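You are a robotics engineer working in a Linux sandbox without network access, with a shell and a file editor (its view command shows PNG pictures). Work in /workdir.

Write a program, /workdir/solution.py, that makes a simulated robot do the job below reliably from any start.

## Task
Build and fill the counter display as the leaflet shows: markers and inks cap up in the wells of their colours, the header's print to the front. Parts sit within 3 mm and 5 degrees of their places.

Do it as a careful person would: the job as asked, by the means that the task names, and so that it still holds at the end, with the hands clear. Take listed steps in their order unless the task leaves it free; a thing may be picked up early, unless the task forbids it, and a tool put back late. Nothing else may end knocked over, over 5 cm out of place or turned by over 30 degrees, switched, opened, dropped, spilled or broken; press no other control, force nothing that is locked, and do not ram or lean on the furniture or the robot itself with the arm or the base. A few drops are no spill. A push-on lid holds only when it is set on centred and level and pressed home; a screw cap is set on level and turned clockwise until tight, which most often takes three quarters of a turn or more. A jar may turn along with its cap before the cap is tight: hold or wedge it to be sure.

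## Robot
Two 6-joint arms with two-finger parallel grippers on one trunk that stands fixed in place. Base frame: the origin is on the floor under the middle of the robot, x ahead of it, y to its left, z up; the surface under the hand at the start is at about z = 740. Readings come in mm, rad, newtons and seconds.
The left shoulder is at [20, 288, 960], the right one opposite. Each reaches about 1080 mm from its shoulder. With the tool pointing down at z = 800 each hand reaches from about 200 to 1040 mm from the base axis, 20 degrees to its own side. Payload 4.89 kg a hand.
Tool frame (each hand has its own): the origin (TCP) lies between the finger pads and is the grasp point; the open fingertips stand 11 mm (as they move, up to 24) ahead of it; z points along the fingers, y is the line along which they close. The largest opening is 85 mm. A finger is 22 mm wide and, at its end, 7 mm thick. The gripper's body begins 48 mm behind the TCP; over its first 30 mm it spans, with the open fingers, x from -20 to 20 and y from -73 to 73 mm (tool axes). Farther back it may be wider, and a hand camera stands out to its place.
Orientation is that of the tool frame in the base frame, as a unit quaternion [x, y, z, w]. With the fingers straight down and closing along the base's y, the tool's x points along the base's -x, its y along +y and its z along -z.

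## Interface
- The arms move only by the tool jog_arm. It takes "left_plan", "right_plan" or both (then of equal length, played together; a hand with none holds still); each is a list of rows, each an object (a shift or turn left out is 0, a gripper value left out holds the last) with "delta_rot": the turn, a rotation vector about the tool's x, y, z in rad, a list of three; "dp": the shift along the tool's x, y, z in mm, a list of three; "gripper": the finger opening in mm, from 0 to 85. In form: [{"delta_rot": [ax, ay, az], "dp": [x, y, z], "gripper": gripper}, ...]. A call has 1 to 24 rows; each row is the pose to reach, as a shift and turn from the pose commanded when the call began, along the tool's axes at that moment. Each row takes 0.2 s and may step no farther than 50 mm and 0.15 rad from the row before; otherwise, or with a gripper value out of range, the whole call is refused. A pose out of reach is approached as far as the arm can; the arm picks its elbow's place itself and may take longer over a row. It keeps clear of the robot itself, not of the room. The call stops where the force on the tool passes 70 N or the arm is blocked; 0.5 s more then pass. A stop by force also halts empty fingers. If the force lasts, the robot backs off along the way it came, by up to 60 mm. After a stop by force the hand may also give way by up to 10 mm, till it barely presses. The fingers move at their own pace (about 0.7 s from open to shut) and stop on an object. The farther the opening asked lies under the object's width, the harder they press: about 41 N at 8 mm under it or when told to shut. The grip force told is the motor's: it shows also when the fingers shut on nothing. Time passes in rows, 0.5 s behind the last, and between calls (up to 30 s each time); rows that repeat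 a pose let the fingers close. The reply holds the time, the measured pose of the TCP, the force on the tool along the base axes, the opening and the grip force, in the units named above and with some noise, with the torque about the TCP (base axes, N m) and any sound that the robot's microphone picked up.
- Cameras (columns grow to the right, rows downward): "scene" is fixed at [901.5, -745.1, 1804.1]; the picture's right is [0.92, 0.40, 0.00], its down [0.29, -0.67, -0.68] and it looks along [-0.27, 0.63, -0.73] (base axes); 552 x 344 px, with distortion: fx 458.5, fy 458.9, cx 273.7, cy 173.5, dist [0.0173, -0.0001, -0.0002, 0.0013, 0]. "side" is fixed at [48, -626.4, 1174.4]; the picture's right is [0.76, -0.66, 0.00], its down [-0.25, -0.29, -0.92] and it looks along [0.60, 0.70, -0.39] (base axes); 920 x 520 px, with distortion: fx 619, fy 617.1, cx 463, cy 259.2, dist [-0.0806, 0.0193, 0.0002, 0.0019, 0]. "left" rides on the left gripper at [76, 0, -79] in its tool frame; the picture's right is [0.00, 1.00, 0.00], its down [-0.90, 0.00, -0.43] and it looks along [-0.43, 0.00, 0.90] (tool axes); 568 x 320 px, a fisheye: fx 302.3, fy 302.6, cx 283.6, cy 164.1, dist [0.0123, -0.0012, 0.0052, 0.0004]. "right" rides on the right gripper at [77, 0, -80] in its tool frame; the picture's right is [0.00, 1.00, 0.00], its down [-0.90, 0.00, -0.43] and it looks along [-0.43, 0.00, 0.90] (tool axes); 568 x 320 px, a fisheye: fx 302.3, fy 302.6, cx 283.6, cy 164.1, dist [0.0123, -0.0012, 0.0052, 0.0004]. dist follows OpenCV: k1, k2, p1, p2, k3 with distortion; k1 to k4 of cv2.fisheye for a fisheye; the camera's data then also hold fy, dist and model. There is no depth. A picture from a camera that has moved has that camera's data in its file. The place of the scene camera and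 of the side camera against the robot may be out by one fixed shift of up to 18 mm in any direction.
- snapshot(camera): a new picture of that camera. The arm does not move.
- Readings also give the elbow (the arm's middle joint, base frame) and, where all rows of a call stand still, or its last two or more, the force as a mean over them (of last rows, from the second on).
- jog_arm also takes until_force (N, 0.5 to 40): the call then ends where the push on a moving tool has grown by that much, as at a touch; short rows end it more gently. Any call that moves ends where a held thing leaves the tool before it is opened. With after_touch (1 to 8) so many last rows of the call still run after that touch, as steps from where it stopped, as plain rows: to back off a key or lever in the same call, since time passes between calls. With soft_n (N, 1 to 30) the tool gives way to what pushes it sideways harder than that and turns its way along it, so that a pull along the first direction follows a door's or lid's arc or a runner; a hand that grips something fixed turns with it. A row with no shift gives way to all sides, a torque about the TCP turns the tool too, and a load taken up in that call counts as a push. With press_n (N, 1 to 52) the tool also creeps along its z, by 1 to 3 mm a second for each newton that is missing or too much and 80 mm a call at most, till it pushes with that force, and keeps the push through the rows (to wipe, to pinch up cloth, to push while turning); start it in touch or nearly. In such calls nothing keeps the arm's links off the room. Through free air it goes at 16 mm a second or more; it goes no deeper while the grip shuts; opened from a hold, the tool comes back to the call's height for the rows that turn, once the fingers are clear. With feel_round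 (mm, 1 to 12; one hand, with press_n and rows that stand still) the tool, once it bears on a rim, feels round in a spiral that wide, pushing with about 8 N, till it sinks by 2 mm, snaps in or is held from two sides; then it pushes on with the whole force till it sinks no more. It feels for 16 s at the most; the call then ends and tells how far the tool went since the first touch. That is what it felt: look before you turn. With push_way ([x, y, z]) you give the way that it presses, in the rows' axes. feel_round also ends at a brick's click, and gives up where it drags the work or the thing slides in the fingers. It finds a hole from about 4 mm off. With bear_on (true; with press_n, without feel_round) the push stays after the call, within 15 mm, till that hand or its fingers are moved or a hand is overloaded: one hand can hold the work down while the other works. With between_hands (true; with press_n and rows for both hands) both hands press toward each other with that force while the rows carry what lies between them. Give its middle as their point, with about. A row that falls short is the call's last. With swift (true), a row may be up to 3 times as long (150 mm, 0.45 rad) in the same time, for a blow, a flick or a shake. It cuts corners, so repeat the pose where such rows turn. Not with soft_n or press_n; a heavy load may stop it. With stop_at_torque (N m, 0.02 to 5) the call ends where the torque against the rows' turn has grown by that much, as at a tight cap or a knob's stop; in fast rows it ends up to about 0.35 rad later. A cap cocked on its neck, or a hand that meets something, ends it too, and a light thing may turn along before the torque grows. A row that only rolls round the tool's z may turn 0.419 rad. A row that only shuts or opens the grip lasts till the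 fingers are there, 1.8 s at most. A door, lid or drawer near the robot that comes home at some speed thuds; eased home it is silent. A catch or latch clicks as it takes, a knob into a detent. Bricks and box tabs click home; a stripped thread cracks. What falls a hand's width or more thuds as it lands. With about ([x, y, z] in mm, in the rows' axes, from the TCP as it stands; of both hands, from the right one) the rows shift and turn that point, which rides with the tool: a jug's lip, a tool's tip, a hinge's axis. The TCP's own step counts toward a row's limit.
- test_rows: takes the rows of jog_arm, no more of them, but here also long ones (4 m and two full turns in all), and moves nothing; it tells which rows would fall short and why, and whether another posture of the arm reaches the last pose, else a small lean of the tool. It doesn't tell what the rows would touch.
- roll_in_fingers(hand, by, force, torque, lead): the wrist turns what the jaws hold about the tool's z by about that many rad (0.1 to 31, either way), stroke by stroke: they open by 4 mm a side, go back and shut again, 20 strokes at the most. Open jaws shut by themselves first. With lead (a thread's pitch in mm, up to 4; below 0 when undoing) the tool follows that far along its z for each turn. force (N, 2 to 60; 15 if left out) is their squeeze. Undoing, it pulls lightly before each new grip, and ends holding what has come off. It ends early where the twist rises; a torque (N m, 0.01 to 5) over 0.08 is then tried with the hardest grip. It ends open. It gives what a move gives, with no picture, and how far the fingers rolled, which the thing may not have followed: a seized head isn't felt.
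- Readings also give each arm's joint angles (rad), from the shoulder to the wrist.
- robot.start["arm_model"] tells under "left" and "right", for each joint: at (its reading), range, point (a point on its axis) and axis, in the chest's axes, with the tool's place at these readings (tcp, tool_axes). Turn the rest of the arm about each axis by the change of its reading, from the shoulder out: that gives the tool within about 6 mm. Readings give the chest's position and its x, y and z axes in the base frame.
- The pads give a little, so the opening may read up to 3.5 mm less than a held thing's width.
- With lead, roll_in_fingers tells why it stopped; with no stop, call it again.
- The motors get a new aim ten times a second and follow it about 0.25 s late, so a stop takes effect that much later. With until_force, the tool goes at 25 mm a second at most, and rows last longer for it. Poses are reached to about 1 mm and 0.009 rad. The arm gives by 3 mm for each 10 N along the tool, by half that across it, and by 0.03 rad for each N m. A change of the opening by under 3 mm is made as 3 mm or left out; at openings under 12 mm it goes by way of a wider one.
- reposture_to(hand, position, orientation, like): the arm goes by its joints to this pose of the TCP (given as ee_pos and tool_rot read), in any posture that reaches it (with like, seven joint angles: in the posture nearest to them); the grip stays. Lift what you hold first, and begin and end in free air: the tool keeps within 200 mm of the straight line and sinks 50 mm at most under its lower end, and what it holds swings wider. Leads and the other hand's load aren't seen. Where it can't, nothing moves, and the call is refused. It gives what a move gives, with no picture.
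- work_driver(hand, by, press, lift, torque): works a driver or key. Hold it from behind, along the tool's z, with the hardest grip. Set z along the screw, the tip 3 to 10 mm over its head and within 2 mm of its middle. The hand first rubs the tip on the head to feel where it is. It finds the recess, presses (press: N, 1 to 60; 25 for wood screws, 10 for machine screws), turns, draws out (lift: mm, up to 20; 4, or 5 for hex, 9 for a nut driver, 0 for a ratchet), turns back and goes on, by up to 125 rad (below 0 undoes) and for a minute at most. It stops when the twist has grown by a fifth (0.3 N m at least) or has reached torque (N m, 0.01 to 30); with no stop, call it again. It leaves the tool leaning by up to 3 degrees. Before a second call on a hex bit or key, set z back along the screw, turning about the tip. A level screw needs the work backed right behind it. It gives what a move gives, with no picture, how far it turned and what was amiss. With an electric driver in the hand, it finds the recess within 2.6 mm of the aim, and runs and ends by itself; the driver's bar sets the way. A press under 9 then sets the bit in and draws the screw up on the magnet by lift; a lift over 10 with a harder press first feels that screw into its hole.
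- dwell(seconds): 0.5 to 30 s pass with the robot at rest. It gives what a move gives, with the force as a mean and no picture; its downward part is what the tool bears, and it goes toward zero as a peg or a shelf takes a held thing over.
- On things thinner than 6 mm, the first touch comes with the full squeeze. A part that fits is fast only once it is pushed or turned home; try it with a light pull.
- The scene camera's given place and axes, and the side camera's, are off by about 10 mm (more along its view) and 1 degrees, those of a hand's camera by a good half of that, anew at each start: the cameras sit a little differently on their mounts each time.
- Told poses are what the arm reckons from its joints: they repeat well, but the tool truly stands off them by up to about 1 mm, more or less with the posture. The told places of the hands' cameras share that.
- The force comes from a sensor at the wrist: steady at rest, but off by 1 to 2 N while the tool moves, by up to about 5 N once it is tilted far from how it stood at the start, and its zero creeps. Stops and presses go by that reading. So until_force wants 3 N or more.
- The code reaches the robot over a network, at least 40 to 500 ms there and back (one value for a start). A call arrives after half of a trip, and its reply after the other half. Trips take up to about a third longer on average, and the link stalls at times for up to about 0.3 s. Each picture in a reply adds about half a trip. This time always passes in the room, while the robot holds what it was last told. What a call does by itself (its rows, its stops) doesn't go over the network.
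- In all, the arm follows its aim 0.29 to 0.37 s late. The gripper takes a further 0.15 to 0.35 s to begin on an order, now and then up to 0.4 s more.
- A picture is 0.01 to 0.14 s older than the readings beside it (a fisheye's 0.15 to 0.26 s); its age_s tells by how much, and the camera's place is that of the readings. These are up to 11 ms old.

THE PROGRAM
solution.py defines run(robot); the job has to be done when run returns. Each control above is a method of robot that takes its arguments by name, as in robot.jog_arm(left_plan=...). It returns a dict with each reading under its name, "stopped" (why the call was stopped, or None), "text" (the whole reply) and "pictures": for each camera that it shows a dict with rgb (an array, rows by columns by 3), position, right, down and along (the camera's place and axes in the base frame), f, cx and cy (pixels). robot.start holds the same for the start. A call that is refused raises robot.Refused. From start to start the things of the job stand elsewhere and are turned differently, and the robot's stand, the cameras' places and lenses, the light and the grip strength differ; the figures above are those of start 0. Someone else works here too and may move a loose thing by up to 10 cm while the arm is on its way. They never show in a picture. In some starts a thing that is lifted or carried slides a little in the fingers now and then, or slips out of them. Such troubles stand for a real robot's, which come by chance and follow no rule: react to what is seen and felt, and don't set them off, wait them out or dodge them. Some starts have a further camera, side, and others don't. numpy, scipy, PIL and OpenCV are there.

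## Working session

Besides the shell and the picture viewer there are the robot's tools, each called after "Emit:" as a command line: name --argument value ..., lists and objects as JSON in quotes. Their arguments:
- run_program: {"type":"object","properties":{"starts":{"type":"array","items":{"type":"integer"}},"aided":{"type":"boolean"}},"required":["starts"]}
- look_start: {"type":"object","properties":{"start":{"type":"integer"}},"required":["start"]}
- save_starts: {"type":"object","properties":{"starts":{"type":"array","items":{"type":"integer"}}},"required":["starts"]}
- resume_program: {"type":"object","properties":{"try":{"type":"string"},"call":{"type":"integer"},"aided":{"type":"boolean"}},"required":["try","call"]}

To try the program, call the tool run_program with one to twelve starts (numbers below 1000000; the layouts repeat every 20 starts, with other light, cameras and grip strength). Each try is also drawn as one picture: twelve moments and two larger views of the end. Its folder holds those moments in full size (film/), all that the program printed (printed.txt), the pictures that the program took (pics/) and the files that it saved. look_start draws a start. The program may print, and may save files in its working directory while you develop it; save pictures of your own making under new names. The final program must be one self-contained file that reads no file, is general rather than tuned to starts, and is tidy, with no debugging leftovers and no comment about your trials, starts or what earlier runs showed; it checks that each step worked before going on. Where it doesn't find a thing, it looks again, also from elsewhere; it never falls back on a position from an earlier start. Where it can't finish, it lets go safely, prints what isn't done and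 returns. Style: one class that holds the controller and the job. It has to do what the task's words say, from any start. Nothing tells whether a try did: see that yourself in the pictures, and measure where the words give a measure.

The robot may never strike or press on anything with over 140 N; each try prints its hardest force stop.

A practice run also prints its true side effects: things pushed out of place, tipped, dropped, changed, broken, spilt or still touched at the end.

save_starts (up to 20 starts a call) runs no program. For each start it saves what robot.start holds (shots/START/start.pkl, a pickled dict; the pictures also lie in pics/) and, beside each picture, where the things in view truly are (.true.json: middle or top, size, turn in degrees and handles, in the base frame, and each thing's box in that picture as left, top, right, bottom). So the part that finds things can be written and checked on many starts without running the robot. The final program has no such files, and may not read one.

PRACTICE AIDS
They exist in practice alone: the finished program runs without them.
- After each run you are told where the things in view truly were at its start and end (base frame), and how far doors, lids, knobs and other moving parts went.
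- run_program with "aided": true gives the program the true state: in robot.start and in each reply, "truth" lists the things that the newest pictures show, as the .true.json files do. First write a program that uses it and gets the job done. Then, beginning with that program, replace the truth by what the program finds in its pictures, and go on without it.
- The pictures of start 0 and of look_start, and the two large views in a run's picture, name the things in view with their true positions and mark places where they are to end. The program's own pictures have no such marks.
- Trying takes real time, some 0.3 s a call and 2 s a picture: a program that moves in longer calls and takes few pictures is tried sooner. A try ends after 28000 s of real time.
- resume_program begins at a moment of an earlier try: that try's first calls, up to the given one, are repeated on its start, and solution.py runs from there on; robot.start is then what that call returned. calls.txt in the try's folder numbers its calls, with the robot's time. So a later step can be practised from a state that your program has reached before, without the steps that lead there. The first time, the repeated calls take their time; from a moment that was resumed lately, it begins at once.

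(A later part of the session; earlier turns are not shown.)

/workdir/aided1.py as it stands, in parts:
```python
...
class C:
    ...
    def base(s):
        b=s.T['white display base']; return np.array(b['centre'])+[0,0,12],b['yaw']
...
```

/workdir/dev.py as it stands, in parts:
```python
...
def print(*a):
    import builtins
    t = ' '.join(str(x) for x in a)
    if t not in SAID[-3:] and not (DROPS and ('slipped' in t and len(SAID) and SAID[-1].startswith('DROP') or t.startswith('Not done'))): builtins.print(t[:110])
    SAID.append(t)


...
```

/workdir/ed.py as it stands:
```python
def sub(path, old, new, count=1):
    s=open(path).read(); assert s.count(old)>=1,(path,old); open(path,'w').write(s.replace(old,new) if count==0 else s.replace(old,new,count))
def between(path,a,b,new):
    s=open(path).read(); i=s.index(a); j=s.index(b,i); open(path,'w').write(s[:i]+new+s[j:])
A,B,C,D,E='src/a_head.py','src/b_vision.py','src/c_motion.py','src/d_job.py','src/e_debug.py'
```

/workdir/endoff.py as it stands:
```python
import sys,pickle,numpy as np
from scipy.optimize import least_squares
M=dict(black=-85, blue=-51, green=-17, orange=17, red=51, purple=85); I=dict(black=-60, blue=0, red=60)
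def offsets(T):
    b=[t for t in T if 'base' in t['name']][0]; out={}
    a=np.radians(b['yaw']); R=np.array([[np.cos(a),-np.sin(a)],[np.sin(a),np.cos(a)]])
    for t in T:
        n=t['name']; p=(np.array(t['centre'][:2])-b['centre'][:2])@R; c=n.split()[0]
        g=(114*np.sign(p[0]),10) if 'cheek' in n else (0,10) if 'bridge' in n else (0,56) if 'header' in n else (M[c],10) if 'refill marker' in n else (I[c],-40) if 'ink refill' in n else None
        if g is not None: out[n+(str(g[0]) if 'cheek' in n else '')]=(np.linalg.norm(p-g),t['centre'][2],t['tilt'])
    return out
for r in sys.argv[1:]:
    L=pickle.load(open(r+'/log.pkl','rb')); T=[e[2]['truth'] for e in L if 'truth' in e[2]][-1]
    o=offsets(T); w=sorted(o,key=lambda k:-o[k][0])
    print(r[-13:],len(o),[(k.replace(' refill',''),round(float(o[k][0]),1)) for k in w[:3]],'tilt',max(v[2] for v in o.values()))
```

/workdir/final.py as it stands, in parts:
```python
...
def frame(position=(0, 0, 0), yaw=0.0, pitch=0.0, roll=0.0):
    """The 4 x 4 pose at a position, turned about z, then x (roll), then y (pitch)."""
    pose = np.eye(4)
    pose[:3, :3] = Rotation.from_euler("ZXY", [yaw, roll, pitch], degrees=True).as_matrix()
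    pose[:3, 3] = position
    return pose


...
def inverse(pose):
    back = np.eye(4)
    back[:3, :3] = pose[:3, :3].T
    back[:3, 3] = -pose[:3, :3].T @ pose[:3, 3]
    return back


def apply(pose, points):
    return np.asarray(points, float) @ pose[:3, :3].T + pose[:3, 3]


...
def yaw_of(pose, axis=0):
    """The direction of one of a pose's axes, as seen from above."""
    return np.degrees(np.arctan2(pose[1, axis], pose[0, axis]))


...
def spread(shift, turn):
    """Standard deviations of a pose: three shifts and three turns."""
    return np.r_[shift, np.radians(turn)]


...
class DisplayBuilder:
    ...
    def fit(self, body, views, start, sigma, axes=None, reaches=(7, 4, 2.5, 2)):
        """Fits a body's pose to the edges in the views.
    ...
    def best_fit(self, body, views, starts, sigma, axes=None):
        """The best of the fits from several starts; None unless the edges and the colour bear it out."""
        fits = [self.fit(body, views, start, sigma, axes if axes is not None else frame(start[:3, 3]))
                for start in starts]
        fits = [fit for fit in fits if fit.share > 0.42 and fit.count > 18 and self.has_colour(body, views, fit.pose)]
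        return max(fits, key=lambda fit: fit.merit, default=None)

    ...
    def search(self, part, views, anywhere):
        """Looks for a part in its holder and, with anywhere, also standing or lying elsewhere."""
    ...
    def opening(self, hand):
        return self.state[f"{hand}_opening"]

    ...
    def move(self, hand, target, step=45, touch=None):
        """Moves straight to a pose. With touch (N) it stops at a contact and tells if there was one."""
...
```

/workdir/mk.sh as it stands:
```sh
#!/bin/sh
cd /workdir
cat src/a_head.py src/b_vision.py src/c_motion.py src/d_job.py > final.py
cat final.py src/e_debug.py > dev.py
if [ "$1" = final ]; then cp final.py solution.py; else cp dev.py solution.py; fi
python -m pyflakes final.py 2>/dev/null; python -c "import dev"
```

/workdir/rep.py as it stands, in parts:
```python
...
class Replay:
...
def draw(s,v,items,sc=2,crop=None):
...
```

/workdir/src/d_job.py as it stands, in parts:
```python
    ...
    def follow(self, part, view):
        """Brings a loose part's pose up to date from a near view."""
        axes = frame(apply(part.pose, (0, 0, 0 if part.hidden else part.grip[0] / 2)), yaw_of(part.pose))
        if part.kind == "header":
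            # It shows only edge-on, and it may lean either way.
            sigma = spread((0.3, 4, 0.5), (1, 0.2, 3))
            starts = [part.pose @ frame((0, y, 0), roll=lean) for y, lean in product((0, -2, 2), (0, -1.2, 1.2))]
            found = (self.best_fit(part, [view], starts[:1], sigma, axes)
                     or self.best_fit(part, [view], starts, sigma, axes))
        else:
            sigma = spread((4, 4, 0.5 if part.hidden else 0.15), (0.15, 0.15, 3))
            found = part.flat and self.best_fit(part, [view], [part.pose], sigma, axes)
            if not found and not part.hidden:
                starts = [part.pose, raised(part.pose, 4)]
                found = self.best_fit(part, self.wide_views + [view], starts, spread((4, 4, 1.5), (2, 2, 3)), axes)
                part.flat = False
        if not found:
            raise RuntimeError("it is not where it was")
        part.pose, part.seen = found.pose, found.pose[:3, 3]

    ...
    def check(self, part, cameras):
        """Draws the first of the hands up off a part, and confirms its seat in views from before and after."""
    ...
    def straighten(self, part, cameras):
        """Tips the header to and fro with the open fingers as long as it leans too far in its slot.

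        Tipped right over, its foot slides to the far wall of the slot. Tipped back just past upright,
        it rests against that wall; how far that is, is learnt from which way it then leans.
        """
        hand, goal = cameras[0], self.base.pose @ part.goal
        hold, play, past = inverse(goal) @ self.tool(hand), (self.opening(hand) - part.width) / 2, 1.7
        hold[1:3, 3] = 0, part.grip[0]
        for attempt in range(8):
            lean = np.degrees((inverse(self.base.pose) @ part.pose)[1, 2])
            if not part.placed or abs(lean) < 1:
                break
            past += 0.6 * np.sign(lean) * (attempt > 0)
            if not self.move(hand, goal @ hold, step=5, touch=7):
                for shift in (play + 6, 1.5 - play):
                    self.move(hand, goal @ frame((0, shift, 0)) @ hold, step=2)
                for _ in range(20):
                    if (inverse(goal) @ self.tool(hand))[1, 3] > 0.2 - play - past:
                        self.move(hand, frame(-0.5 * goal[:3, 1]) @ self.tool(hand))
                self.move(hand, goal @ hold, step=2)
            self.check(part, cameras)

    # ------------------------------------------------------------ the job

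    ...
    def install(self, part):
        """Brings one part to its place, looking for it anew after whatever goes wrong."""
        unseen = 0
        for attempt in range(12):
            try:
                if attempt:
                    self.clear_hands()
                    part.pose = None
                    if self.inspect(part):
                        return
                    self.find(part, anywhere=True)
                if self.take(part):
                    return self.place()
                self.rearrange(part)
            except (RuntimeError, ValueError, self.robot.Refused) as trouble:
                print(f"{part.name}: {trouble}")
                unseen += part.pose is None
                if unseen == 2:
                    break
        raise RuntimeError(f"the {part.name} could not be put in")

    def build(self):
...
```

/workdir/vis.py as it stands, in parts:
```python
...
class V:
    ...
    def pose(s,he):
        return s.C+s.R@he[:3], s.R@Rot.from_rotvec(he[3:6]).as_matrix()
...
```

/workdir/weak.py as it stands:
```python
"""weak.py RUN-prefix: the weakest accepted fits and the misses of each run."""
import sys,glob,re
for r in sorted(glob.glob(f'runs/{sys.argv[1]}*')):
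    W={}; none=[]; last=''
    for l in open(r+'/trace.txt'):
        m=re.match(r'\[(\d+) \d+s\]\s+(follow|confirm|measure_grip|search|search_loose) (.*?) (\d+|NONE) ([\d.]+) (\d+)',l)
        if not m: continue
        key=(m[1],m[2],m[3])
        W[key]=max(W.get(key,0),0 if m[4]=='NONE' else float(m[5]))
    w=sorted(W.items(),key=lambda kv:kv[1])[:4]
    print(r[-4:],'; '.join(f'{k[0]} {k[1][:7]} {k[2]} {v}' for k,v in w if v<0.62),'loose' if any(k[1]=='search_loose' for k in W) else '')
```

Emit:
run_program --starts '[2003,1083,1103,1123,1081,1082,1084,1085,1086,1087,1088,1089]' --aided true

```text
start 2003: the program ran to its end; ended at 995 s after 673 calls; force stops 0; side effects: none; picture: runs/034_start2003/film.png
truly, at the start (base frame, mm): white display base middle [588.0, -50.0, 752.0], turned -167.0 degrees; teal side cheek middle [670.0, 245.0, 783.0], turned -90.0 degrees; teal side cheek middle [670.0, 155.0, 783.0], turned -90.0 degrees; printed header board middle [718.0, 200.0, 844.0], turned -90.0 degrees; teal marker bridge middle [530.0, 205.0, 759.0], turned -90.0 degrees; black refill marker middle [712.0, -390.0, 811.0], turned -90.0 degrees; blue refill marker middle [657.0, -445.0, 811.0], turned -90.0 degrees; green refill marker middle [657.0, -335.0, 811.0], turned -90.0 degrees; orange refill marker middle [712.0, -445.0, 811.0], turned -90.0 degrees; red refill marker middle [712.0, -335.0, 811.0], turned -90.0 degrees; purple refill marker middle [657.0, -390.0, 811.0], turned -90.0 degrees; black ink refill middle [578.0, -380.0, 777.0], turned -53.0 degrees; blue ink refill middle [506.0, -284.0, 777.0], turned -53.0 degrees; red ink refill middle [542.0, -332.0, 777.0], turned -53.0 degrees; ink bottle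 tray middle [542.0, -332.0, 746.0], turned -53.0 degrees; leaflet middle [909.0, -76.0, 873.0], turned -86.0 degrees
truly, at the end (base frame, mm): white display base middle [588.0, -50.0, 752.0], turned -167.0 degrees; teal side cheek middle [701.0, -35.0, 785.0], turned -77.0 degrees; teal side cheek middle [479.0, -84.0, 785.0], turned -77.0 degrees; printed header board middle [600.0, -103.0, 846.0], turned -167.0 degrees; teal marker bridge middle [590.0, -60.0, 815.0], turned 12.0 degrees; black refill marker middle [672.0, -40.0, 813.0], turned -17.0 degrees; blue refill marker middle [639.0, -49.0, 813.0], turned -18.0 degrees; green refill marker middle [606.0, -57.0, 813.0], turned -18.0 degrees; orange refill marker middle [573.0, -64.0, 813.0], turned -47.0 degrees; red refill marker middle [540.0, -71.0, 813.0], turned -64.0 degrees; purple refill marker middle [507.0, -79.0, 813.0], turned -48.0 degrees; black ink refill middle [638.0, 3.0, 779.0], turned -117.0 degrees; blue ink refill middle [579.0, -11.0, 779.0], turned -130.0 degrees; red ink refill middle [520.0, -24.0, 779.0], turned -121.0 degrees; ink bottle tray middle [542.0, -332.0, 746.0], turned -53.0 degrees
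first cheek tries 1 push3
header tries 1 push12 lean-1.6/-2.9mm lean-2.1/-3.8mm lean-2.2/-3.8mm lean-2.2/-3.8mm lean-2.2/-3.8mm lean-0.6
The display is built and filled.

start 1083: the program ran to its end; ended at 1134 s after 634 calls; force stops 0; side effects: none; picture: runs/034_start1083/film.png
truly, at the start (base frame, mm): white display base middle [588.0, -49.0, 752.0], turned -167.0 degrees; teal side cheek middle [670.0, 245.0, 783.0], turned -90.0 degrees; teal side cheek middle [670.0, 155.0, 783.0], turned -90.0 degrees; printed header board middle [718.0, 200.0, 844.0], turned -90.0 degrees; teal marker bridge middle [530.0, 205.0, 759.0], turned -90.0 degrees; black refill marker middle [713.0, -390.0, 811.0], turned -90.0 degrees; blue refill marker middle [658.0, -445.0, 811.0], turned -90.0 degrees; green refill marker middle [658.0, -335.0, 811.0], turned -90.0 degrees; orange refill marker middle [713.0, -445.0, 811.0], turned -90.0 degrees; red refill marker middle [713.0, -335.0, 811.0], turned -90.0 degrees; purple refill marker middle [658.0, -390.0, 811.0], turned -90.0 degrees; black ink refill middle [578.0, -380.0, 777.0], turned -53.0 degrees; blue ink refill middle [506.0, -284.0, 777.0], turned -53.0 degrees; red ink refill middle [542.0, -332.0, 777.0], turned -53.0 degrees; ink bottle tray middle [542.0, -332.0, 746.0], turned -53.0 degrees; leaflet middle [909.0, -76.0, 873.0], turned -86.0 degrees
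truly, at the end (base frame, mm): white display base middle [588.0, -49.0, 752.0], turned -167.0 degrees; teal side cheek middle [701.0, -35.0, 785.0], turned -77.0 degrees; teal side cheek middle [479.0, -84.0, 785.0], turned -77.0 degrees; printed header board middle [599.0, -103.0, 846.0], turned -167.0 degrees; teal marker bridge middle [590.0, -60.0, 815.0], turned 12.0 degrees; black refill marker middle [672.0, -42.0, 813.0], turned -18.0 degrees; blue refill marker middle [640.0, -49.0, 813.0], turned -18.0 degrees; green refill marker middle [606.0, -55.0, 813.0], turned -17.0 degrees; orange refill marker middle [573.0, -63.0, 813.0], turned -47.0 degrees; red refill marker middle [539.0, -70.0, 813.0], turned -62.0 degrees; purple refill marker middle [506.0, -79.0, 813.0], turned -50.0 degrees; black ink refill middle [637.0, 4.0, 779.0], turned -116.0 degrees; blue ink refill middle [579.0, -10.0, 779.0], turned -131.0 degrees; red ink refill middle [521.0, -23.0, 779.0], turned -128.0 degrees; ink bottle tray middle [542.0, -332.0, 746.0], turned -53.0 degrees
header tries 1 lean-2.3/-2.8mm lean-2.3/-2.9mm lean-0.8/-0.9mm
The display is built and filled.

start 1103: the program ran to its end; ended at 941 s after 594 calls; force stops 0; side effects: none; picture: runs/034_start1103/film.png
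truly, at the start (base frame, mm): white display base middle [588.0, -49.0, 752.0], turned -167.0 degrees; teal side cheek middle [670.0, 245.0, 783.0], turned -90.0 degrees; teal side cheek middle [670.0, 155.0, 783.0], turned -90.0 degrees; printed header board middle [718.0, 200.0, 844.0], turned -90.0 degrees; teal marker bridge middle [530.0, 205.0, 759.0], turned -90.0 degrees; black refill marker middle [713.0, -390.0, 811.0], turned -90.0 degrees; blue refill marker middle [658.0, -445.0, 811.0], turned -90.0 degrees; green refill marker middle [658.0, -335.0, 811.0], turned -90.0 degrees; orange refill marker middle [713.0, -445.0, 811.0], turned -90.0 degrees; red refill marker middle [713.0, -335.0, 811.0], turned -90.0 degrees; purple refill marker middle [658.0, -390.0, 811.0], turned -90.0 degrees; black ink refill middle [578.0, -380.0, 777.0], turned -53.0 degrees; blue ink refill middle [506.0, -284.0, 777.0], turned -53.0 degrees; red ink refill middle [542.0, -332.0, 777.0], turned -53.0 degrees; ink bottle tray middle [542.0, -332.0, 746.0], turned -53.0 degrees; leaflet middle [909.0, -76.0, 873.0], turned -86.0 degrees
truly, at the end (base frame, mm): white display base middle [588.0, -49.0, 752.0], turned -167.0 degrees; teal side cheek middle [701.0, -35.0, 785.0], turned -77.0 degrees; teal side cheek middle [479.0, -84.0, 785.0], turned -77.0 degrees; printed header board middle [599.0, -103.0, 846.0], turned -167.0 degrees; teal marker bridge middle [590.0, -59.0, 815.0], turned 12.0 degrees; black refill marker middle [672.0, -40.0, 813.0], turned -4.0 degrees; blue refill marker middle [639.0, -48.0, 813.0], turned -18.0 degrees; green refill marker middle [606.0, -56.0, 813.0], turned -19.0 degrees; orange refill marker middle [573.0,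 -63.0, 813.0], turned -47.0 degrees; red refill marker middle [539.0, -71.0, 813.0], turned -62.0 degrees; purple refill marker middle [507.0, -79.0, 813.0], turned -48.0 degrees; black ink refill middle [638.0, 3.0, 779.0], turned -121.0 degrees; blue ink refill middle [579.0, -10.0, 779.0], turned -131.0 degrees; red ink refill middle [521.0, -23.0, 779.0], turned -131.0 degrees; ink bottle tray middle [542.0, -332.0, 746.0], turned -53.0 degrees
header tries 1 lean-1.5/-1.9mm lean-2.1/-2.9mm lean-0.6/-0.9mm
The display is built and filled.

start 1123: the program ran to its end; ended at 886 s after 610 calls; force stops 0; side effects: none; picture: runs/034_start1123/film.png
truly, at the start (base frame, mm): white display base middle [588.0, -49.0, 752.0], turned -167.0 degrees; teal side cheek middle [670.0, 245.0, 783.0], turned -90.0 degrees; teal side cheek middle [670.0, 155.0, 783.0], turned -90.0 degrees; printed header board middle [718.0, 200.0, 844.0], turned -90.0 degrees; teal marker bridge middle [530.0, 205.0, 759.0], turned -90.0 degrees; black refill marker middle [713.0, -390.0, 811.0], turned -90.0 degrees; blue refill marker middle [658.0, -445.0, 811.0], turned -90.0 degrees; green refill marker middle [658.0, -335.0, 811.0], turned -90.0 degrees; orange refill marker middle [713.0, -445.0, 811.0], turned -90.0 degrees; red refill marker middle [713.0, -335.0, 811.0], turned -90.0 degrees; purple refill marker middle [658.0, -390.0, 811.0], turned -90.0 degrees; black ink refill middle [578.0, -380.0, 777.0], turned -53.0 degrees; blue ink refill middle [506.0, -284.0, 777.0], turned -53.0 degrees; red ink refill middle [542.0, -332.0, 777.0], turned -53.0 degrees; ink bottle tray middle [542.0, -332.0, 746.0], turned -53.0 degrees; leaflet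 middle [909.0, -76.0, 873.0], turned -86.0 degrees
truly, at the end (base frame, mm): white display base middle [588.0, -49.0, 752.0], turned -167.0 degrees; teal side cheek middle [701.0, -34.0, 785.0], turned -77.0 degrees; teal side cheek middle [479.0, -84.0, 785.0], turned -77.0 degrees; printed header board middle [600.0, -103.0, 846.0], turned -167.0 degrees; teal marker bridge middle [590.0, -59.0, 815.0], turned 13.0 degrees; black refill marker middle [672.0, -40.0, 813.0], turned -8.0 degrees; blue refill marker middle [639.0, -48.0, 813.0], turned -17.0 degrees; green refill marker middle [607.0, -55.0, 813.0], turned -95.0 degrees; orange refill marker middle [573.0, -63.0, 813.0], turned -48.0 degrees; red refill marker middle [541.0, -70.0, 813.0], turned -54.0 degrees; purple refill marker middle [506.0, -79.0, 813.0], turned -48.0 degrees; black ink refill middle [638.0, 4.0, 779.0], turned -121.0 degrees; blue ink refill middle [579.0, -10.0, 779.0], turned -133.0 degrees; red ink refill middle [521.0, -23.0, 779.0], turned -125.0 degrees; ink bottle tray middle [542.0, -332.0, 746.0], turned -53.0 degrees
blue ink tries 1 slid4
header tries 1 slid6 slid7 lean2.3/3.4mm lean-0.6/-0.7mm
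The display is built and filled.

start 1081: the program ran to its end; ended at 1069 s after 685 calls; force stops 0; side effects: none; picture: runs/034_start1081/film.png
truly, at the start (base frame, mm): white display base middle [459.0, -69.0, 752.0], turned 91.0 degrees; teal side cheek middle [570.0, 295.0, 783.0], turned -90.0 degrees; teal side cheek middle [570.0, 205.0, 783.0], turned -90.0 degrees; printed header board middle [618.0, 250.0, 844.0], turned -90.0 degrees; teal marker bridge middle [430.0, 255.0, 759.0], turned -90.0 degrees; black refill marker middle [613.0, -340.0, 811.0], turned -90.0 degrees; blue refill marker middle [558.0, -395.0, 811.0], turned -90.0 degrees; green refill marker middle [558.0, -285.0, 811.0], turned -90.0 degrees; orange refill marker middle [613.0, -395.0, 811.0], turned -90.0 degrees; red refill marker middle [613.0, -285.0, 811.0], turned -90.0 degrees; purple refill marker middle [558.0, -340.0, 811.0], turned -90.0 degrees; black ink refill middle [466.0, -386.0, 777.0], turned -63.0 degrees; blue ink refill middle [412.0, -278.0, 777.0], turned -63.0 degrees; red ink refill middle [439.0, -332.0, 777.0], turned -63.0 degrees; ink bottle tray middle [439.0, -332.0, 746.0], turned -63.0 degrees; leaflet middle [771.0, -175.0, 873.0], turned -82.0 degrees
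truly, at the end (base frame, mm): white display base middle [460.0, -69.0, 752.0], turned 91.0 degrees; teal side cheek middle [447.0, 45.0, 785.0], turned -179.0 degrees; teal side cheek middle [452.0, -183.0, 785.0], turned -179.0 degrees; printed header board middle [405.0, -69.0, 846.0], turned 91.0 degrees; teal marker bridge middle [449.0, -69.0, 815.0], turned -89.0 degrees; black refill marker middle [450.0, -154.0, 813.0], turned -30.0 degrees; blue refill marker middle [450.0, -121.0, 813.0], turned 32.0 degrees; green refill marker middle [449.0, -87.0, 813.0], turned 30.0 degrees; orange refill marker middle [449.0, -53.0, 813.0], turned 1.0 degrees; red refill marker middle [448.0, -19.0, 813.0], turned -14.0 degrees; purple refill marker middle [449.0, 15.0, 813.0], turned -14.0 degrees; black ink refill middle [502.0, -129.0, 779.0], turned 138.0 degrees; blue ink refill middle [500.0, -68.0, 779.0], turned 117.0 degrees; red ink refill middle [499.0, -9.0, 779.0], turned 123.0 degrees; ink bottle tray middle [439.0, -332.0, 746.0], turned -63.0 degrees
header tries 1 lean-2.2/-3.0mm lean-1.0/-1.0mm lean-2.2/-3.0mm lean1.7/3.0mm lean-2.1/-3.0mm lean-0.6/-1.0mm
The display is built and filled.

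start 1082: the program ran to its end; ended at 832 s after 576 calls; force stops 0; side effects: none; picture: runs/034_start1082/film.png
truly, at the start (base frame, mm): white display base middle [526.0, -80.0, 752.0], turned 127.0 degrees; teal side cheek middle [620.0, 295.0, 783.0], turned -90.0 degrees; teal side cheek middle [620.0, 205.0, 783.0], turned -90.0 degrees; printed header board middle [668.0, 250.0, 844.0], turned -90.0 degrees; teal marker bridge middle [480.0, 255.0, 759.0], turned -90.0 degrees; black refill marker middle [663.0, -340.0, 811.0], turned -90.0 degrees; blue refill marker middle [608.0, -395.0, 811.0], turned -90.0 degrees; green refill marker middle [608.0, -285.0, 811.0], turned -90.0 degrees; orange refill marker middle [663.0, -395.0, 811.0], turned -90.0 degrees; red refill marker middle [663.0, -285.0, 811.0], turned -90.0 degrees; purple refill marker middle [608.0, -340.0, 811.0], turned -90.0 degrees; black ink refill middle [495.0, -457.0, 777.0], turned -87.0 degrees; blue ink refill middle [490.0, -337.0, 777.0], turned -87.0 degrees; red ink refill middle [493.0, -397.0, 777.0], turned -87.0 degrees; ink bottle tray middle [493.0, -397.0, 746.0], turned -87.0 degrees; leaflet middle [873.0, 15.0, 873.0], turned -94.0 degrees
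truly, at the end (base frame, mm): white display base middle [526.0, -80.0, 752.0], turned 127.0 degrees; teal side cheek middle [587.0, -177.0, 785.0], turned -143.0 degrees; teal side cheek middle [448.0, 4.0, 785.0], turned -143.0 degrees; printed header board middle [480.0, -115.0, 846.0], turned 127.0 degrees; teal marker bridge middle [517.0, -86.0, 815.0], turned -53.0 degrees; black refill marker middle [568.0, -154.0, 813.0], turned -49.0 degrees; blue refill marker middle [547.0, -127.0, 813.0], turned -89.0 degrees; green refill marker middle [527.0, -100.0, 813.0], turned 179.0 degrees; orange refill marker middle [506.0, -73.0, 813.0], turned -114.0 degrees; red refill marker middle [486.0, -46.0, 813.0], turned -127.0 degrees; purple refill marker middle [465.0, -18.0, 813.0], turned -128.0 degrees; black ink refill middle [593.0, -103.0, 779.0], turned 176.0 degrees; blue ink refill middle [558.0, -56.0, 779.0], turned 136.0 degrees; red ink refill middle [521.0, -8.0, 779.0], turned 147.0 degrees; ink bottle tray middle [493.0, -397.0, 746.0], turned -87.0 degrees
first cheek tries 1 slid4
second cheek tries 1 slid7 slid8
header tries 1 lean0.5/1.8mm
The display is built and filled.

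start 1084: the program ran to its end; ended at 1037 s after 645 calls; force stops 0; side effects: none; picture: runs/034_start1084/film.png
truly, at the start (base frame, mm): white display base middle [429.0, -118.0, 752.0], turned 8.0 degrees; teal side cheek middle [470.0, 245.0, 783.0], turned -90.0 degrees; teal side cheek middle [470.0, 155.0, 783.0], turned -90.0 degrees; printed header board middle [518.0, 200.0, 844.0], turned -90.0 degrees; teal marker bridge middle [330.0, 205.0, 759.0], turned -90.0 degrees; black refill marker middle [513.0, -390.0, 811.0], turned -90.0 degrees; blue refill marker middle [458.0, -445.0, 811.0], turned -90.0 degrees; green refill marker middle [458.0, -335.0, 811.0], turned -90.0 degrees; orange refill marker middle [513.0, -445.0, 811.0], turned -90.0 degrees; red refill marker middle [513.0, -335.0, 811.0], turned -90.0 degrees; purple refill marker middle [458.0, -390.0, 811.0], turned -90.0 degrees; black ink refill middle [352.0, -450.0, 777.0], turned -97.0 degrees; blue ink refill middle [367.0, -331.0, 777.0], turned -97.0 degrees; red ink refill middle [359.0, -391.0, 777.0], turned -97.0 degrees; leaflet middle [759.0, -150.0, 873.0], turned -96.0 degrees; ink bottle tray middle [359.0, -391.0, 746.0], turned -97.0 degrees
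truly, at the end (base frame, mm): white display base middle [429.0, -118.0, 752.0], turned 8.0 degrees; teal side cheek middle [315.0, -124.0, 785.0], turned -82.0 degrees; teal side cheek middle [541.0, -93.0, 785.0], turned -82.0 degrees; printed header board middle [421.0, -64.0, 846.0], turned 8.0 degrees; teal marker bridge middle [427.0, -109.0, 815.0], turned 8.0 degrees; black refill marker middle [344.0, -121.0, 813.0], turned -22.0 degrees; blue refill marker middle [377.0, -116.0, 813.0], turned -23.0 degrees; green refill marker middle [411.0, -111.0, 813.0], turned -21.0 degrees; orange refill marker middle [445.0, -107.0, 813.0], turned -52.0 degrees; red refill marker middle [479.0, -101.0, 813.0], turned -67.0 degrees; purple refill marker middle [512.0, -96.0, 813.0], turned -52.0 degrees; black ink refill middle [375.0, -166.0, 779.0], turned 71.0 degrees; blue ink refill middle [434.0, -157.0, 779.0], turned 25.0 degrees; red ink refill middle [494.0, -149.0, 779.0], turned 56.0 degrees; ink bottle tray middle [359.0, -391.0, 746.0], turned -97.0 degrees
header tries 1 push2 lean2.1/3.5mm lean-0.7/-1.4mm
The display is built and filled.

start 1085: the program ran to its end; ended at 845 s after 606 calls; force stops 0; side effects: none; picture: runs/034_start1085/film.png
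truly, at the start (base frame, mm): white display base middle [505.0, -39.0, 752.0], turned 17.0 degrees; teal side cheek middle [620.0, 295.0, 783.0], turned -90.0 degrees; teal side cheek middle [620.0, 205.0, 783.0], turned -90.0 degrees; printed header board middle [668.0, 250.0, 844.0], turned -90.0 degrees; teal marker bridge middle [480.0, 255.0, 759.0], turned -90.0 degrees; black refill marker middle [662.0, -340.0, 811.0], turned -90.0 degrees; blue refill marker middle [607.0, -395.0, 811.0], turned -90.0 degrees; green refill marker middle [607.0, -285.0, 811.0], turned -90.0 degrees; orange refill marker middle [662.0, -395.0, 811.0], turned -90.0 degrees; red refill marker middle [662.0, -285.0, 811.0], turned -90.0 degrees; purple refill marker middle [607.0, -340.0, 811.0], turned -90.0 degrees; black ink refill middle [535.0, -392.0, 777.0], turned -93.0 degrees; blue ink refill middle [541.0, -272.0, 777.0], turned -93.0 degrees; red ink refill middle [538.0, -332.0, 777.0], turned -93.0 degrees; ink bottle tray middle [538.0, -332.0, 746.0], turned -93.0 degrees
truly, at the end (base frame, mm): white display base middle [505.0, -40.0, 752.0], turned 17.0 degrees; teal side cheek middle [393.0, -64.0, 785.0], turned -73.0 degrees; teal side cheek middle [611.0, 3.0, 785.0], turned -73.0 degrees; printed header board middle [488.0, 15.0, 846.0], turned 17.0 degrees; teal marker bridge middle [503.0, -31.0, 815.0], turned 17.0 degrees; black refill marker middle [421.0, -56.0, 813.0], turned -14.0 degrees; blue refill marker middle [452.0, -45.0, 813.0], turned -23.0 degrees; green refill marker middle [486.0, -36.0, 813.0], turned -103.0 degrees; orange refill marker middle [518.0, -26.0, 813.0], turned -43.0 degrees; red refill marker middle [550.0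, -16.0, 813.0], turned -58.0 degrees; purple refill marker middle [584.0, -5.0, 813.0], turned -58.0 degrees; black ink refill middle [460.0, -96.0, 779.0], turned 13.0 degrees; blue ink refill middle [518.0, -78.0, 779.0], turned 24.0 degrees; red ink refill middle [575.0, -61.0, 779.0], turned 28.0 degrees; ink bottle tray middle [538.0, -332.0, 746.0], turned -93.0 degrees
red ink tries 1 slid6 slid5
header tries 1 slid5 lean0.4/1.6mm
The display is built and filled.

start 1086: the program ran to its end; ended at 860 s after 631 calls; force stops 0; side effects: none; picture: runs/034_start1086/film.png
truly, at the start (base frame, mm): white display base middle [434.0, -28.0, 752.0], turned -6.0 degrees; teal side cheek middle [520.0, 345.0, 783.0], turned -90.0 degrees; teal side cheek middle [520.0, 255.0, 783.0], turned -90.0 degrees; printed header board middle [568.0, 300.0, 844.0], turned -90.0 degrees; teal marker bridge middle [380.0, 305.0, 759.0], turned -90.0 degrees; black refill marker middle [563.0, -290.0, 811.0], turned -90.0 degrees; blue refill marker middle [508.0, -345.0, 811.0], turned -90.0 degrees; green refill marker middle [508.0, -235.0, 811.0], turned -90.0 degrees; orange refill marker middle [563.0, -345.0, 811.0], turned -90.0 degrees; red refill marker middle [563.0, -235.0, 811.0], turned -90.0 degrees; purple refill marker middle [508.0, -290.0, 811.0], turned -90.0 degrees; black ink refill middle [329.0, -382.0, 777.0], turned -85.0 degrees; blue ink refill middle [319.0, -262.0, 777.0], turned -85.0 degrees; red ink refill middle [324.0, -322.0, 777.0], turned -85.0 degrees; leaflet middle [750.0, -101.0, 873.0], turned -84.0 degrees; ink bottle tray middle [324.0, -322.0, 746.0], turned -85.0 degrees
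truly, at the end (base frame, mm): white display base middle [435.0, -28.0, 752.0], turned -6.0 degrees; teal side cheek middle [549.0, -32.0, 785.0], turned -96.0 degrees; teal side cheek middle [323.0, -6.0, 785.0], turned -96.0 degrees; printed header board middle [441.0, 26.0, 846.0], turned -7.0 degrees; teal marker bridge middle [436.0, -19.0, 815.0], turned 174.0 degrees; black refill marker middle [351.0, -10.0, 813.0], turned -85.0 degrees; blue refill marker middle [386.0, -13.0, 813.0], turned -37.0 degrees; green refill marker middle [419.0, -17.0, 813.0], turned -118.0 degrees; orange refill marker middle [453.0, -20.0, 813.0], turned -81.0 degrees; red refill marker middle [486.0, -25.0, 813.0], turned -81.0 degrees; purple refill marker middle [520.0, -29.0, 813.0], turned -92.0 degrees; black ink refill middle [371.0, -61.0, 779.0], turned 73.0 degrees; blue ink refill middle [430.0, -68.0, 779.0], turned 24.0 degrees; red ink refill middle [490.0, -75.0, 779.0], turned 53.0 degrees; ink bottle tray middle [324.0, -322.0, 746.0], turned -85.0 degrees
second cheek tries 1 slid6
header tries 2 lean-0.9/-1.7mm
The display is built and filled.

start 1087: the program ran to its end; ended at 831 s after 598 calls; force stops 0; side effects: none; picture: runs/034_start1087/film.png
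truly, at the start (base frame, mm): white display base middle [508.0, -111.0, 752.0], turned -162.0 degrees; teal side cheek middle [620.0, 295.0, 783.0], turned -90.0 degrees; teal side cheek middle [620.0, 205.0, 783.0], turned -90.0 degrees; printed header board middle [668.0, 250.0, 844.0], turned -90.0 degrees; teal marker bridge middle [480.0, 255.0, 759.0], turned -90.0 degrees; black refill marker middle [662.0, -340.0, 811.0], turned -90.0 degrees; blue refill marker middle [607.0, -395.0, 811.0], turned -90.0 degrees; green refill marker middle [607.0, -285.0, 811.0], turned -90.0 degrees; orange refill marker middle [662.0, -395.0, 811.0], turned -90.0 degrees; red refill marker middle [662.0, -285.0, 811.0], turned -90.0 degrees; purple refill marker middle [607.0, -340.0, 811.0], turned -90.0 degrees; black ink refill middle [449.0, -401.0, 777.0], turned -98.0 degrees; blue ink refill middle [465.0, -282.0, 777.0], turned -98.0 degrees; red ink refill middle [457.0, -341.0, 777.0], turned -98.0 degrees; ink bottle tray middle [457.0, -341.0, 746.0], turned -98.0 degrees; leaflet middle [819.0, -157.0, 873.0], turned -87.0 degrees
truly, at the end (base frame, mm): white display base middle [508.0, -111.0, 752.0], turned -162.0 degrees; teal side cheek middle [619.0, -85.0, 785.0], turned -72.0 degrees; teal side cheek middle [403.0, -157.0, 785.0], turned -72.0 degrees; printed header board middle [525.0, -163.0, 846.0], turned -162.0 degrees; teal marker bridge middle [511.0, -121.0, 815.0], turned 18.0 degrees; black refill marker middle [591.0, -95.0, 813.0], turned -27.0 degrees; blue refill marker middle [558.0, -105.0, 813.0], turned -27.0 degrees; green refill marker middle [527.0, -116.0, 813.0], turned -27.0 degrees; orange refill marker middle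 [494.0, -126.0, 813.0], turned -57.0 degrees; red refill marker middle [462.0, -137.0, 813.0], turned -80.0 degrees; purple refill marker middle [430.0, -148.0, 813.0], turned -71.0 degrees; black ink refill middle [552.0, -55.0, 779.0], turned -165.0 degrees; blue ink refill middle [495.0, -74.0, 779.0], turned -155.0 degrees; red ink refill middle [439.0, -93.0, 779.0], turned -154.0 degrees; ink bottle tray middle [457.0, -341.0, 746.0], turned -98.0 degrees
second cheek tries 1 slid5
header tries 1 slid11 slid12 lean-1.0/-1.3mm
The display is built and filled.

start 1088: the program ran to its end; ended at 993 s after 598 calls; force stops 0; side effects: none; picture: runs/034_start1088/film.png
truly, at the start (base frame, mm): white display base middle [516.0, 21.0, 752.0], turned 86.0 degrees; teal side cheek middle [620.0, 345.0, 783.0], turned -90.0 degrees; teal side cheek middle [620.0, 255.0, 783.0], turned -90.0 degrees; printed header board middle [668.0, 300.0, 844.0], turned -90.0 degrees; teal marker bridge middle [480.0, 305.0, 759.0], turned -90.0 degrees; black refill marker middle [662.0, -290.0, 811.0], turned -90.0 degrees; blue refill marker middle [607.0, -345.0, 811.0], turned -90.0 degrees; green refill marker middle [607.0, -235.0, 811.0], turned -90.0 degrees; orange refill marker middle [662.0, -345.0, 811.0], turned -90.0 degrees; red refill marker middle [662.0, -235.0, 811.0], turned -90.0 degrees; purple refill marker middle [607.0, -290.0, 811.0], turned -90.0 degrees; black ink refill middle [522.0, -316.0, 777.0], turned -94.0 degrees; blue ink refill middle [530.0, -197.0, 777.0], turned -94.0 degrees; red ink refill middle [526.0, -256.0, 777.0], turned -94.0 degrees; ink bottle tray middle [526.0, -256.0, 746.0], turned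 -94.0 degrees; leaflet middle [891.0, -28.0, 873.0], turned -100.0 degrees
truly, at the end (base frame, mm): white display base middle [515.0, 20.0, 752.0], turned 86.0 degrees; teal side cheek middle [513.0, 135.0, 785.0], turned 176.0 degrees; teal side cheek middle [498.0, -92.0, 785.0], turned 176.0 degrees; printed header board middle [461.0, 25.0, 846.0], turned 86.0 degrees; teal marker bridge middle [506.0, 21.0, 815.0], turned 86.0 degrees; black refill marker middle [499.0, -63.0, 813.0], turned -19.0 degrees; blue refill marker middle [501.0, -29.0, 813.0], turned 26.0 degrees; green refill marker middle [504.0, 4.0, 813.0], turned -64.0 degrees; orange refill marker middle [507.0, 39.0, 813.0], turned -19.0 degrees; red refill marker middle [508.0, 73.0, 813.0], turned -19.0 degrees; purple refill marker middle [510.0, 107.0, 813.0], turned -19.0 degrees; black ink refill middle [550.0, -42.0, 779.0], turned 82.0 degrees; blue ink refill middle [554.0, 18.0, 779.0], turned 93.0 degrees; red ink refill middle [559.0, 77.0, 779.0], turned 77.0 degrees; ink bottle tray middle [526.0, -256.0, 746.0], turned -94.0 degrees
header tries 1 lean-0.7/-1.8mm
The display is built and filled.

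start 1089: the program ran to its end; ended at 841 s after 597 calls; force stops 0; side effects: none; picture: runs/034_start1089/film.png
truly, at the start (base frame, mm): white display base middle [425.0, 29.0, 752.0], turned 75.0 degrees; teal side cheek middle [520.0, 395.0, 783.0], turned -90.0 degrees; teal side cheek middle [520.0, 305.0, 783.0], turned -90.0 degrees; printed header board middle [568.0, 350.0, 844.0], turned -90.0 degrees; teal marker bridge middle [380.0, 355.0, 759.0], turned -90.0 degrees; black refill marker middle [562.0, -240.0, 811.0], turned -90.0 degrees; blue refill marker middle [507.0, -295.0, 811.0], turned -90.0 degrees; green refill marker middle [507.0, -185.0, 811.0], turned -90.0 degrees; orange refill marker middle [562.0, -295.0, 811.0], turned -90.0 degrees; red refill marker middle [562.0, -185.0, 811.0], turned -90.0 degrees; purple refill marker middle [507.0, -240.0, 811.0], turned -90.0 degrees; black ink refill middle [407.0, -325.0, 777.0], turned -67.0 degrees; blue ink refill middle [361.0, -214.0, 777.0], turned -67.0 degrees; red ink refill middle [384.0, -269.0, 777.0], turned -67.0 degrees; ink bottle tray middle [384.0, -269.0, 746.0], turned -67.0 degrees; leaflet middle [767.0, -38.0, 873.0], turned -92.0 degrees
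truly, at the end (base frame, mm): white display base middle [425.0, 29.0, 752.0], turned 75.0 degrees; teal side cheek middle [445.0, 142.0, 785.0], turned 165.0 degrees; teal side cheek middle [386.0, -78.0, 785.0], turned 165.0 degrees; printed header board middle [373.0, 43.0, 846.0], turned 75.0 degrees; teal marker bridge middle [416.0, 32.0, 815.0], turned 75.0 degrees; black refill marker middle [394.0, -50.0, 813.0], turned -105.0 degrees; blue refill marker middle [402.0, -19.0, 813.0], turned 14.0 degrees; green refill marker middle [411.0, 14.0, 813.0], turned -75.0 degrees; orange refill marker middle [419.0, 48.0, 813.0], turned -30.0 degrees; red refill marker middle [427.0, 80.0, 814.0], turned -45.0 degrees; purple refill marker middle [437.0, 114.0, 813.0], turned -30.0 degrees; black ink refill middle [448.0, -40.0, 779.0], turned 122.0 degrees; blue ink refill middle [464.0, 18.0, 779.0], turned 82.0 degrees; red ink refill middle [480.0, 77.0, 779.0], turned 93.0 degrees; ink bottle tray middle [384.0, -269.0, 746.0], turned -67.0 degrees
second cheek tries 1 push2
header tries 2 feel-18 lean-1.0/-2.2mm
The display is built and filled.
```

```bash
cd /workdir; python endoff.py runs/034*; python weak.py 034; grep -A32 "INSTALL header" runs/034_start2003/trace.txt | grep -v "   base" | cut -c1-130
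```

```text
034_start1081 13 [('green marker', 1.5), ('black marker', 1.5), ('printed header board', 1.4)] tilt 1
034_start1082 13 [('orange marker', 1.9), ('purple marker', 1.9), ('printed header board', 1.8)] tilt 1
034_start1083 13 [('black marker', 2.6), ('teal side cheek-114.0', 1.9), ('purple marker', 1.8)] tilt 1
034_start1084 13 [('printed header board', 1.5), ('orange marker', 1.4), ('black marker', 1.2)] tilt 1
034_start1085 13 [('printed header board', 1.6), ('blue marker', 1.4), ('blue ink', 1.3)] tilt 1
034_start1086 13 [('purple marker', 2.1), ('teal side cheek114.0', 2.1), ('red marker', 1.8)] tilt 1
034_start1087 13 [('blue marker', 1.6), ('red ink', 1.6), ('teal side cheek114.0', 1.3)] tilt 1
034_start1088 13 [('printed header board', 2.2), ('purple marker', 1.8), ('orange marker', 1.6)] tilt 1
034_start1089 13 [('printed header board', 2.1), ('red marker', 1.8), ('blue marker', 1.3)] tilt 1
034_start1103 13 [('teal side cheek-114.0', 1.9), ('red marker', 1.7), ('printed header board', 1.7)] tilt 1
034_start1123 13 [('purple marker', 1.8), ('blue marker', 1.2), ('black marker', 1.1)] tilt 1
034_start2003 13 [('printed header board', 1.7), ('teal side cheek114.0', 1.4), ('green marker', 1.4)] tilt 1
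1081 335 measure orange marker 0.6; 459 measure black ink 0.61 
1082 323 measure orange marker 0.5; 214 measure black marker 0.52; 442 measure black ink 0.54; 220 measure black marker 0.59 
1083 489 measure blue ink 0.61 
1084 588 measure header 0.45; 205 measure bridge 0.56; 472 measure black ink 0.59; 208 measure bridge 0.61 
1085 463 measure black ink 0.48; 325 confirm green marker 0.55; 460 measure black ink 0.6 
1086 276 confirm blue marker 0.59; 219 measure black marker 0.6; 544 follow red ink 0.61 
1087 272 measure blue marker 0.45; 266 measure blue marker 0.5; 183 measure bridge 0.52; 178 measure bridge 0.53 
1088 114 measure first cheek 0.43; 148 measure second cheek 0.44; 184 measure bridge 0.45; 187 measure bridge 0.48 
1089 441 measure black ink 0.55; 178 measure bridge 0.57; 477 measure blue ink 0.57 
1103 222 measure black marker 0.47; 432 measure black ink 0.5; 185 measure bridge 0.53; 254 measure blue marker 0.59 
1123 237 measure black marker 0.47; 394 follow purple marker 0.5; 234 measure black marker 0.51; 310 measure green marker 0.52 
2003 564 follow header 0.45; 556 follow header 0.49; 473 measure black ink 0.59; 293 measure blue marker 0.6 
[544 801s] INSTALL header
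[551 807s]   grasp left [721. 201. 926.  90.  -0.   1.] 34 part [719. 202. 744.] [ 0.01 -0.01  1.  ] flat True
[556 813s]    follow header 1 0.49 83 err [1.6 1.2 0.2] tilt 0.7/1
[560 821s]    follow header 1 0.95 210 err [-2.3  1.2  0.2] tilt 2.0/1
[564 826s]    follow header 1 0.45 84 err [-2.4  1.   0.2] tilt 1.8/1
[566 829s]   push [11.5 -1.6 -0.3]
[569 832s]    measure_grip header 1 0.96 140 err [2.5 0.7 0.6] tilt 0.5/0
[569 832s]    slide -0.1 [  0.7  -1.5 181.2] y -1.61
[582 846s]    measure_grip header 1 0.91 208 err [ 0.8  1.  -0.7] tilt 0.4/0
[582 846s]    measure_grip header 11 0.92 209 err [ 0.8  1.  -0.7] tilt 0.4/0
[582 846s]    slide 1.4 [  1.2   0.8 182.7] y 1.15
[586 854s]    measure_grip header 1 0.92 197 err [2.  1.  0.2] tilt 0.2/0
[586 854s]    measure_grip header 11 0.92 197 err [1.9 1.  0.4] tilt 0.2/0
[586 854s]    slide 0.2 [  0.7   1.  181.6] y 1.23
[591 864s]   touch [-0.5 -0.7  6.7] [-2.5, -1.1, 1.7] 
[597 868s]    confirm header 7 0.76 250 err [2.2 1.9 0.2] tilt 1.7/2
[597 868s]    confirm header 7 0.83 268 err [1.8 1.8 1.3] tilt 1.6/2
[614 894s]    confirm header 7 0.79 261 err [1.7 1.4 0. ] tilt 2.1/2
[614 894s]    confirm header 7 0.85 283 err [1.6 1.3 0.9] tilt 2.1/2
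[628 917s]    confirm header 7 0.8 265 err [ 1.7  1.4 -0.1] tilt 2.3/2
[628 917s]    confirm header 7 0.85 284 err [1.6 1.3 0.8] tilt 2.2/2
[643 941s]    confirm header 7 0.81 271 err [ 1.6  1.3 -0.3] tilt 2.2/2
```

```bash
cd /workdir; cat > u6.py <<'EOF'
from rep import *
import copy
class Spy(Debug):
    def follow(s,part,view):
        if part.kind=='header':
            P=part.pose; print('prior foot',P[:3,3],'lean',round(P[2,1]*57.3,2),'top',apply(P,(0,0,200))[:2])
            axes=frame(P[:3,3],yaw_of(P))
            for y,l in product((0,-2,2),(0,-1.2,1.2)):
                f=s.fit(part,[view],P@frame((0,y,0),roll=l),spread((0.3, 4, 0.5), (1, 0.2, 3)),axes)
                if y==0 or f.share>.7: print('   ',y,l,round(f.share,2),f.count,f.pose[:2,3],round(f.pose[2,1]*57.3,2),apply(f.pose,(0,0,200))[:2])
            super().follow(part,view); ims.append(draw(s,view,[(part,part.pose)],2,(220,0,350,320)))
        else: super().follow(part,view)
ims=[]
d=Spy(Replay('034_start2003',566)); d.lines=[]
try: d.build()
except End: pass
print([t for t in d.robot.truth if 'header' in t['name']][0]['centre'],[l for l in d.lines if 'search header' in l])
cv2.imwrite('m.png',np.hstack(ims))
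EOF
python u6.py
```

```text
first cheek tries 1 push3
prior foot [718.8  201.92 744.29] lean -0.6 top [720.91 200.55]
    0 0 0.49 83 [718.52 201.91] -0.62 [720.71 200.56]
    0 -1.2 0.91 148 [711.59 201.86] -2.61 [720.72 200.55]
    0 1.2 1.0 162 [721.77 201.93] 1.09 [717.95 200.49]
    -2 0 1.0 159 [721.62 201.93] 1.05 [717.96 200.46]
    -2 -1.2 0.91 150 [711.52 201.85] -2.63 [720.73 200.54]
    -2 1.2 1.0 162 [721.74 201.94] 1.09 [717.95 200.5 ]
    2 0 0.9 144 [712.06 201.88] -2.45 [720.62 200.56]
    2 -1.2 0.93 149 [711.79 201.88] -2.55 [720.69 200.56]
    2 1.2 1.0 162 [721.79 201.91] 1.1 [717.95 200.48]
prior foot [718.52 201.91 744.26] lean -0.62 top [720.71 200.56]
    0 0 0.95 210 [712.29 201.84] -1.95 [719.11 200.49]
    0 -1.2 0.95 209 [712.23 201.84] -1.97 [719.12 200.48]
    0 1.2 0.94 205 [721.76 201.94] 0.96 [718.42 200.56]
    -2 0 0.7 162 [716.69 201.92] -0.54 [718.57 200.55]
    -2 -1.2 0.95 211 [712.21 201.85] -1.98 [719.12 200.49]
    -2 1.2 0.94 205 [721.72 201.97] 0.94 [718.42 200.58]
    2 0 0.95 206 [712.35 201.83] -1.93 [719.11 200.47]
    2 1.2 0.94 204 [721.79 201.92] 0.97 [718.42 200.53]
prior foot [712.29 201.84 744.27] lean -1.95 top [719.11 200.49]
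    0 0 0.45 84 [712.48 201.79] -1.76 [718.63 200.17]
    0 -1.2 0.0 0 [712.29 201.84] -3.15 [723.29 200.51]
    0 1.2 0.0 0 [712.29 201.84] -0.75 [714.92 200.47]
replay ends at 566 jog_arm
[718.0, 200.0, 844.0] ['[112 173s]    search header 40 0.73 172 err [1.9 1.2 0.3] tilt 0.7/1']
```

View /workdir/m.png

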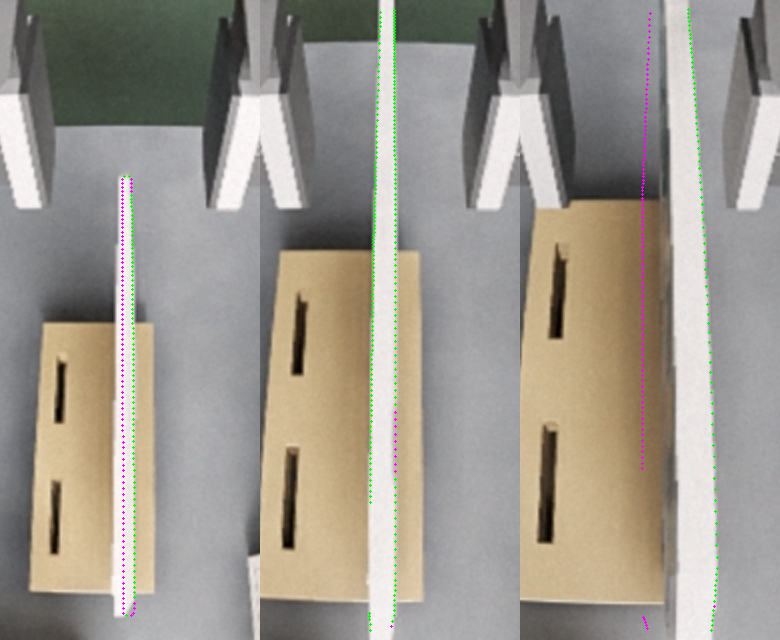

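```bash
cd /workdir; python - <<'EOF'
from ed import *
sub(D,'''            found = (self.best_fit(part, [view], starts[:1], sigma, axes)
                     or self.best_fit(part, [view], starts, sigma, axes))
''','''            found = self.best_fit(part, [view], starts[:1], sigma, axes)
            if not found or found.share < 0.75:
                found = self.best_fit(part, [view], starts, sigma, axes)
''')
sub(D,"(self.opening(hand) - part.width) / 2, 1.7","(self.opening(hand) - part.width) / 2, 1.4")
sub(D,'''        for attempt in range(8):
            lean = np.degrees((inverse(self.base.pose) @ part.pose)[1, 2])
            if not part.placed or abs(lean) < 1:
                break
''','''        for attempt in range(12):
            lean = np.degrees((inverse(self.base.pose) @ part.pose)[1, 2])
            if not part.placed or abs(lean) < (1.2 if attempt else 1):
                return
''')
sub(D,'''                self.move(hand, goal @ hold, step=2)
            self.check(part, cameras)
''','''                self.move(hand, goal @ hold, step=2)
            self.check(part, cameras)
        part.placed = False
''')
sub(E,"builtins.print(t[:110])","builtins.print(t.replace('lean', '').replace('mm', '')[:130])")
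EOF
./mk.sh; grep -h "follow header" runs/034*/trace.txt runs/02[78]*/trace.txt | awk '{print $6}' | sort -n | uniq -c | head -12 | tr '\n' ' '; echo; python u6.py | grep prior
cat > u7.py <<'EOF'
import glob,re,sys,numpy as np
for r in sorted(sum([glob.glob(f'runs/{a}*') for a in sys.argv[1:]],[])):
    T=open(r+'/trace.txt').read(); 
    S=[(m[1],float(m[2]),int(m[3])) for m in re.finditer(r'search (.*?) \d+ ([\d.]+) (\d+)',T)]
    t=re.search(r'\[(\d+) (\d+)s\] INSTALL first',T)
    print(r[-4:],t and t.groups(),sorted(S,key=lambda s:s[1]*s[2]**.5)[:2])
EOF
python u7.py 034
```

```text
      1 0.45       1 0.49       1 0.66       1 0.68       1 0.69       2 0.73       1 0.79       3 0.8       1 0.82       1 0.83       2 0.85       1 0.87 
prior foot [718.8  201.92 744.29] lean -0.6 top [720.91 200.55]
1081 ('90', '104') [('black ink', 0.68, 79), ('red ink', 0.77, 86)]
1082 ('90', '97') [('second cheek', 0.89, 54), ('black ink', 0.76, 82)]
1083 ('100', '142') [('second cheek', 0.84, 52), ('black marker', 0.78, 64)]
1084 ('103', '129') [('black ink', 0.74, 75), ('purple marker', 0.83, 60)]
1085 ('89', '94') [('second cheek', 0.79, 49), ('black marker', 0.78, 73)]
1086 ('90', '97') [('red ink', 0.77, 47), ('black ink', 0.79, 48)]
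1087 ('89', '93') [('red ink', 0.63, 71), ('black ink', 0.69, 77)]
1088 ('89', '114') [('second cheek', 0.83, 50), ('first cheek', 0.89, 54)]
1089 ('89', '91') [('black ink', 0.74, 90), ('blue marker', 0.83, 73)]
1103 ('98', '113') [('black marker', 0.78, 65), ('second cheek', 0.88, 56)]
1123 ('100', '108') [('purple marker', 0.59, 61), ('black marker', 0.75, 46)]
2003 ('112', '173') [('second cheek', 0.86, 44), ('orange marker', 0.66, 87)]
```

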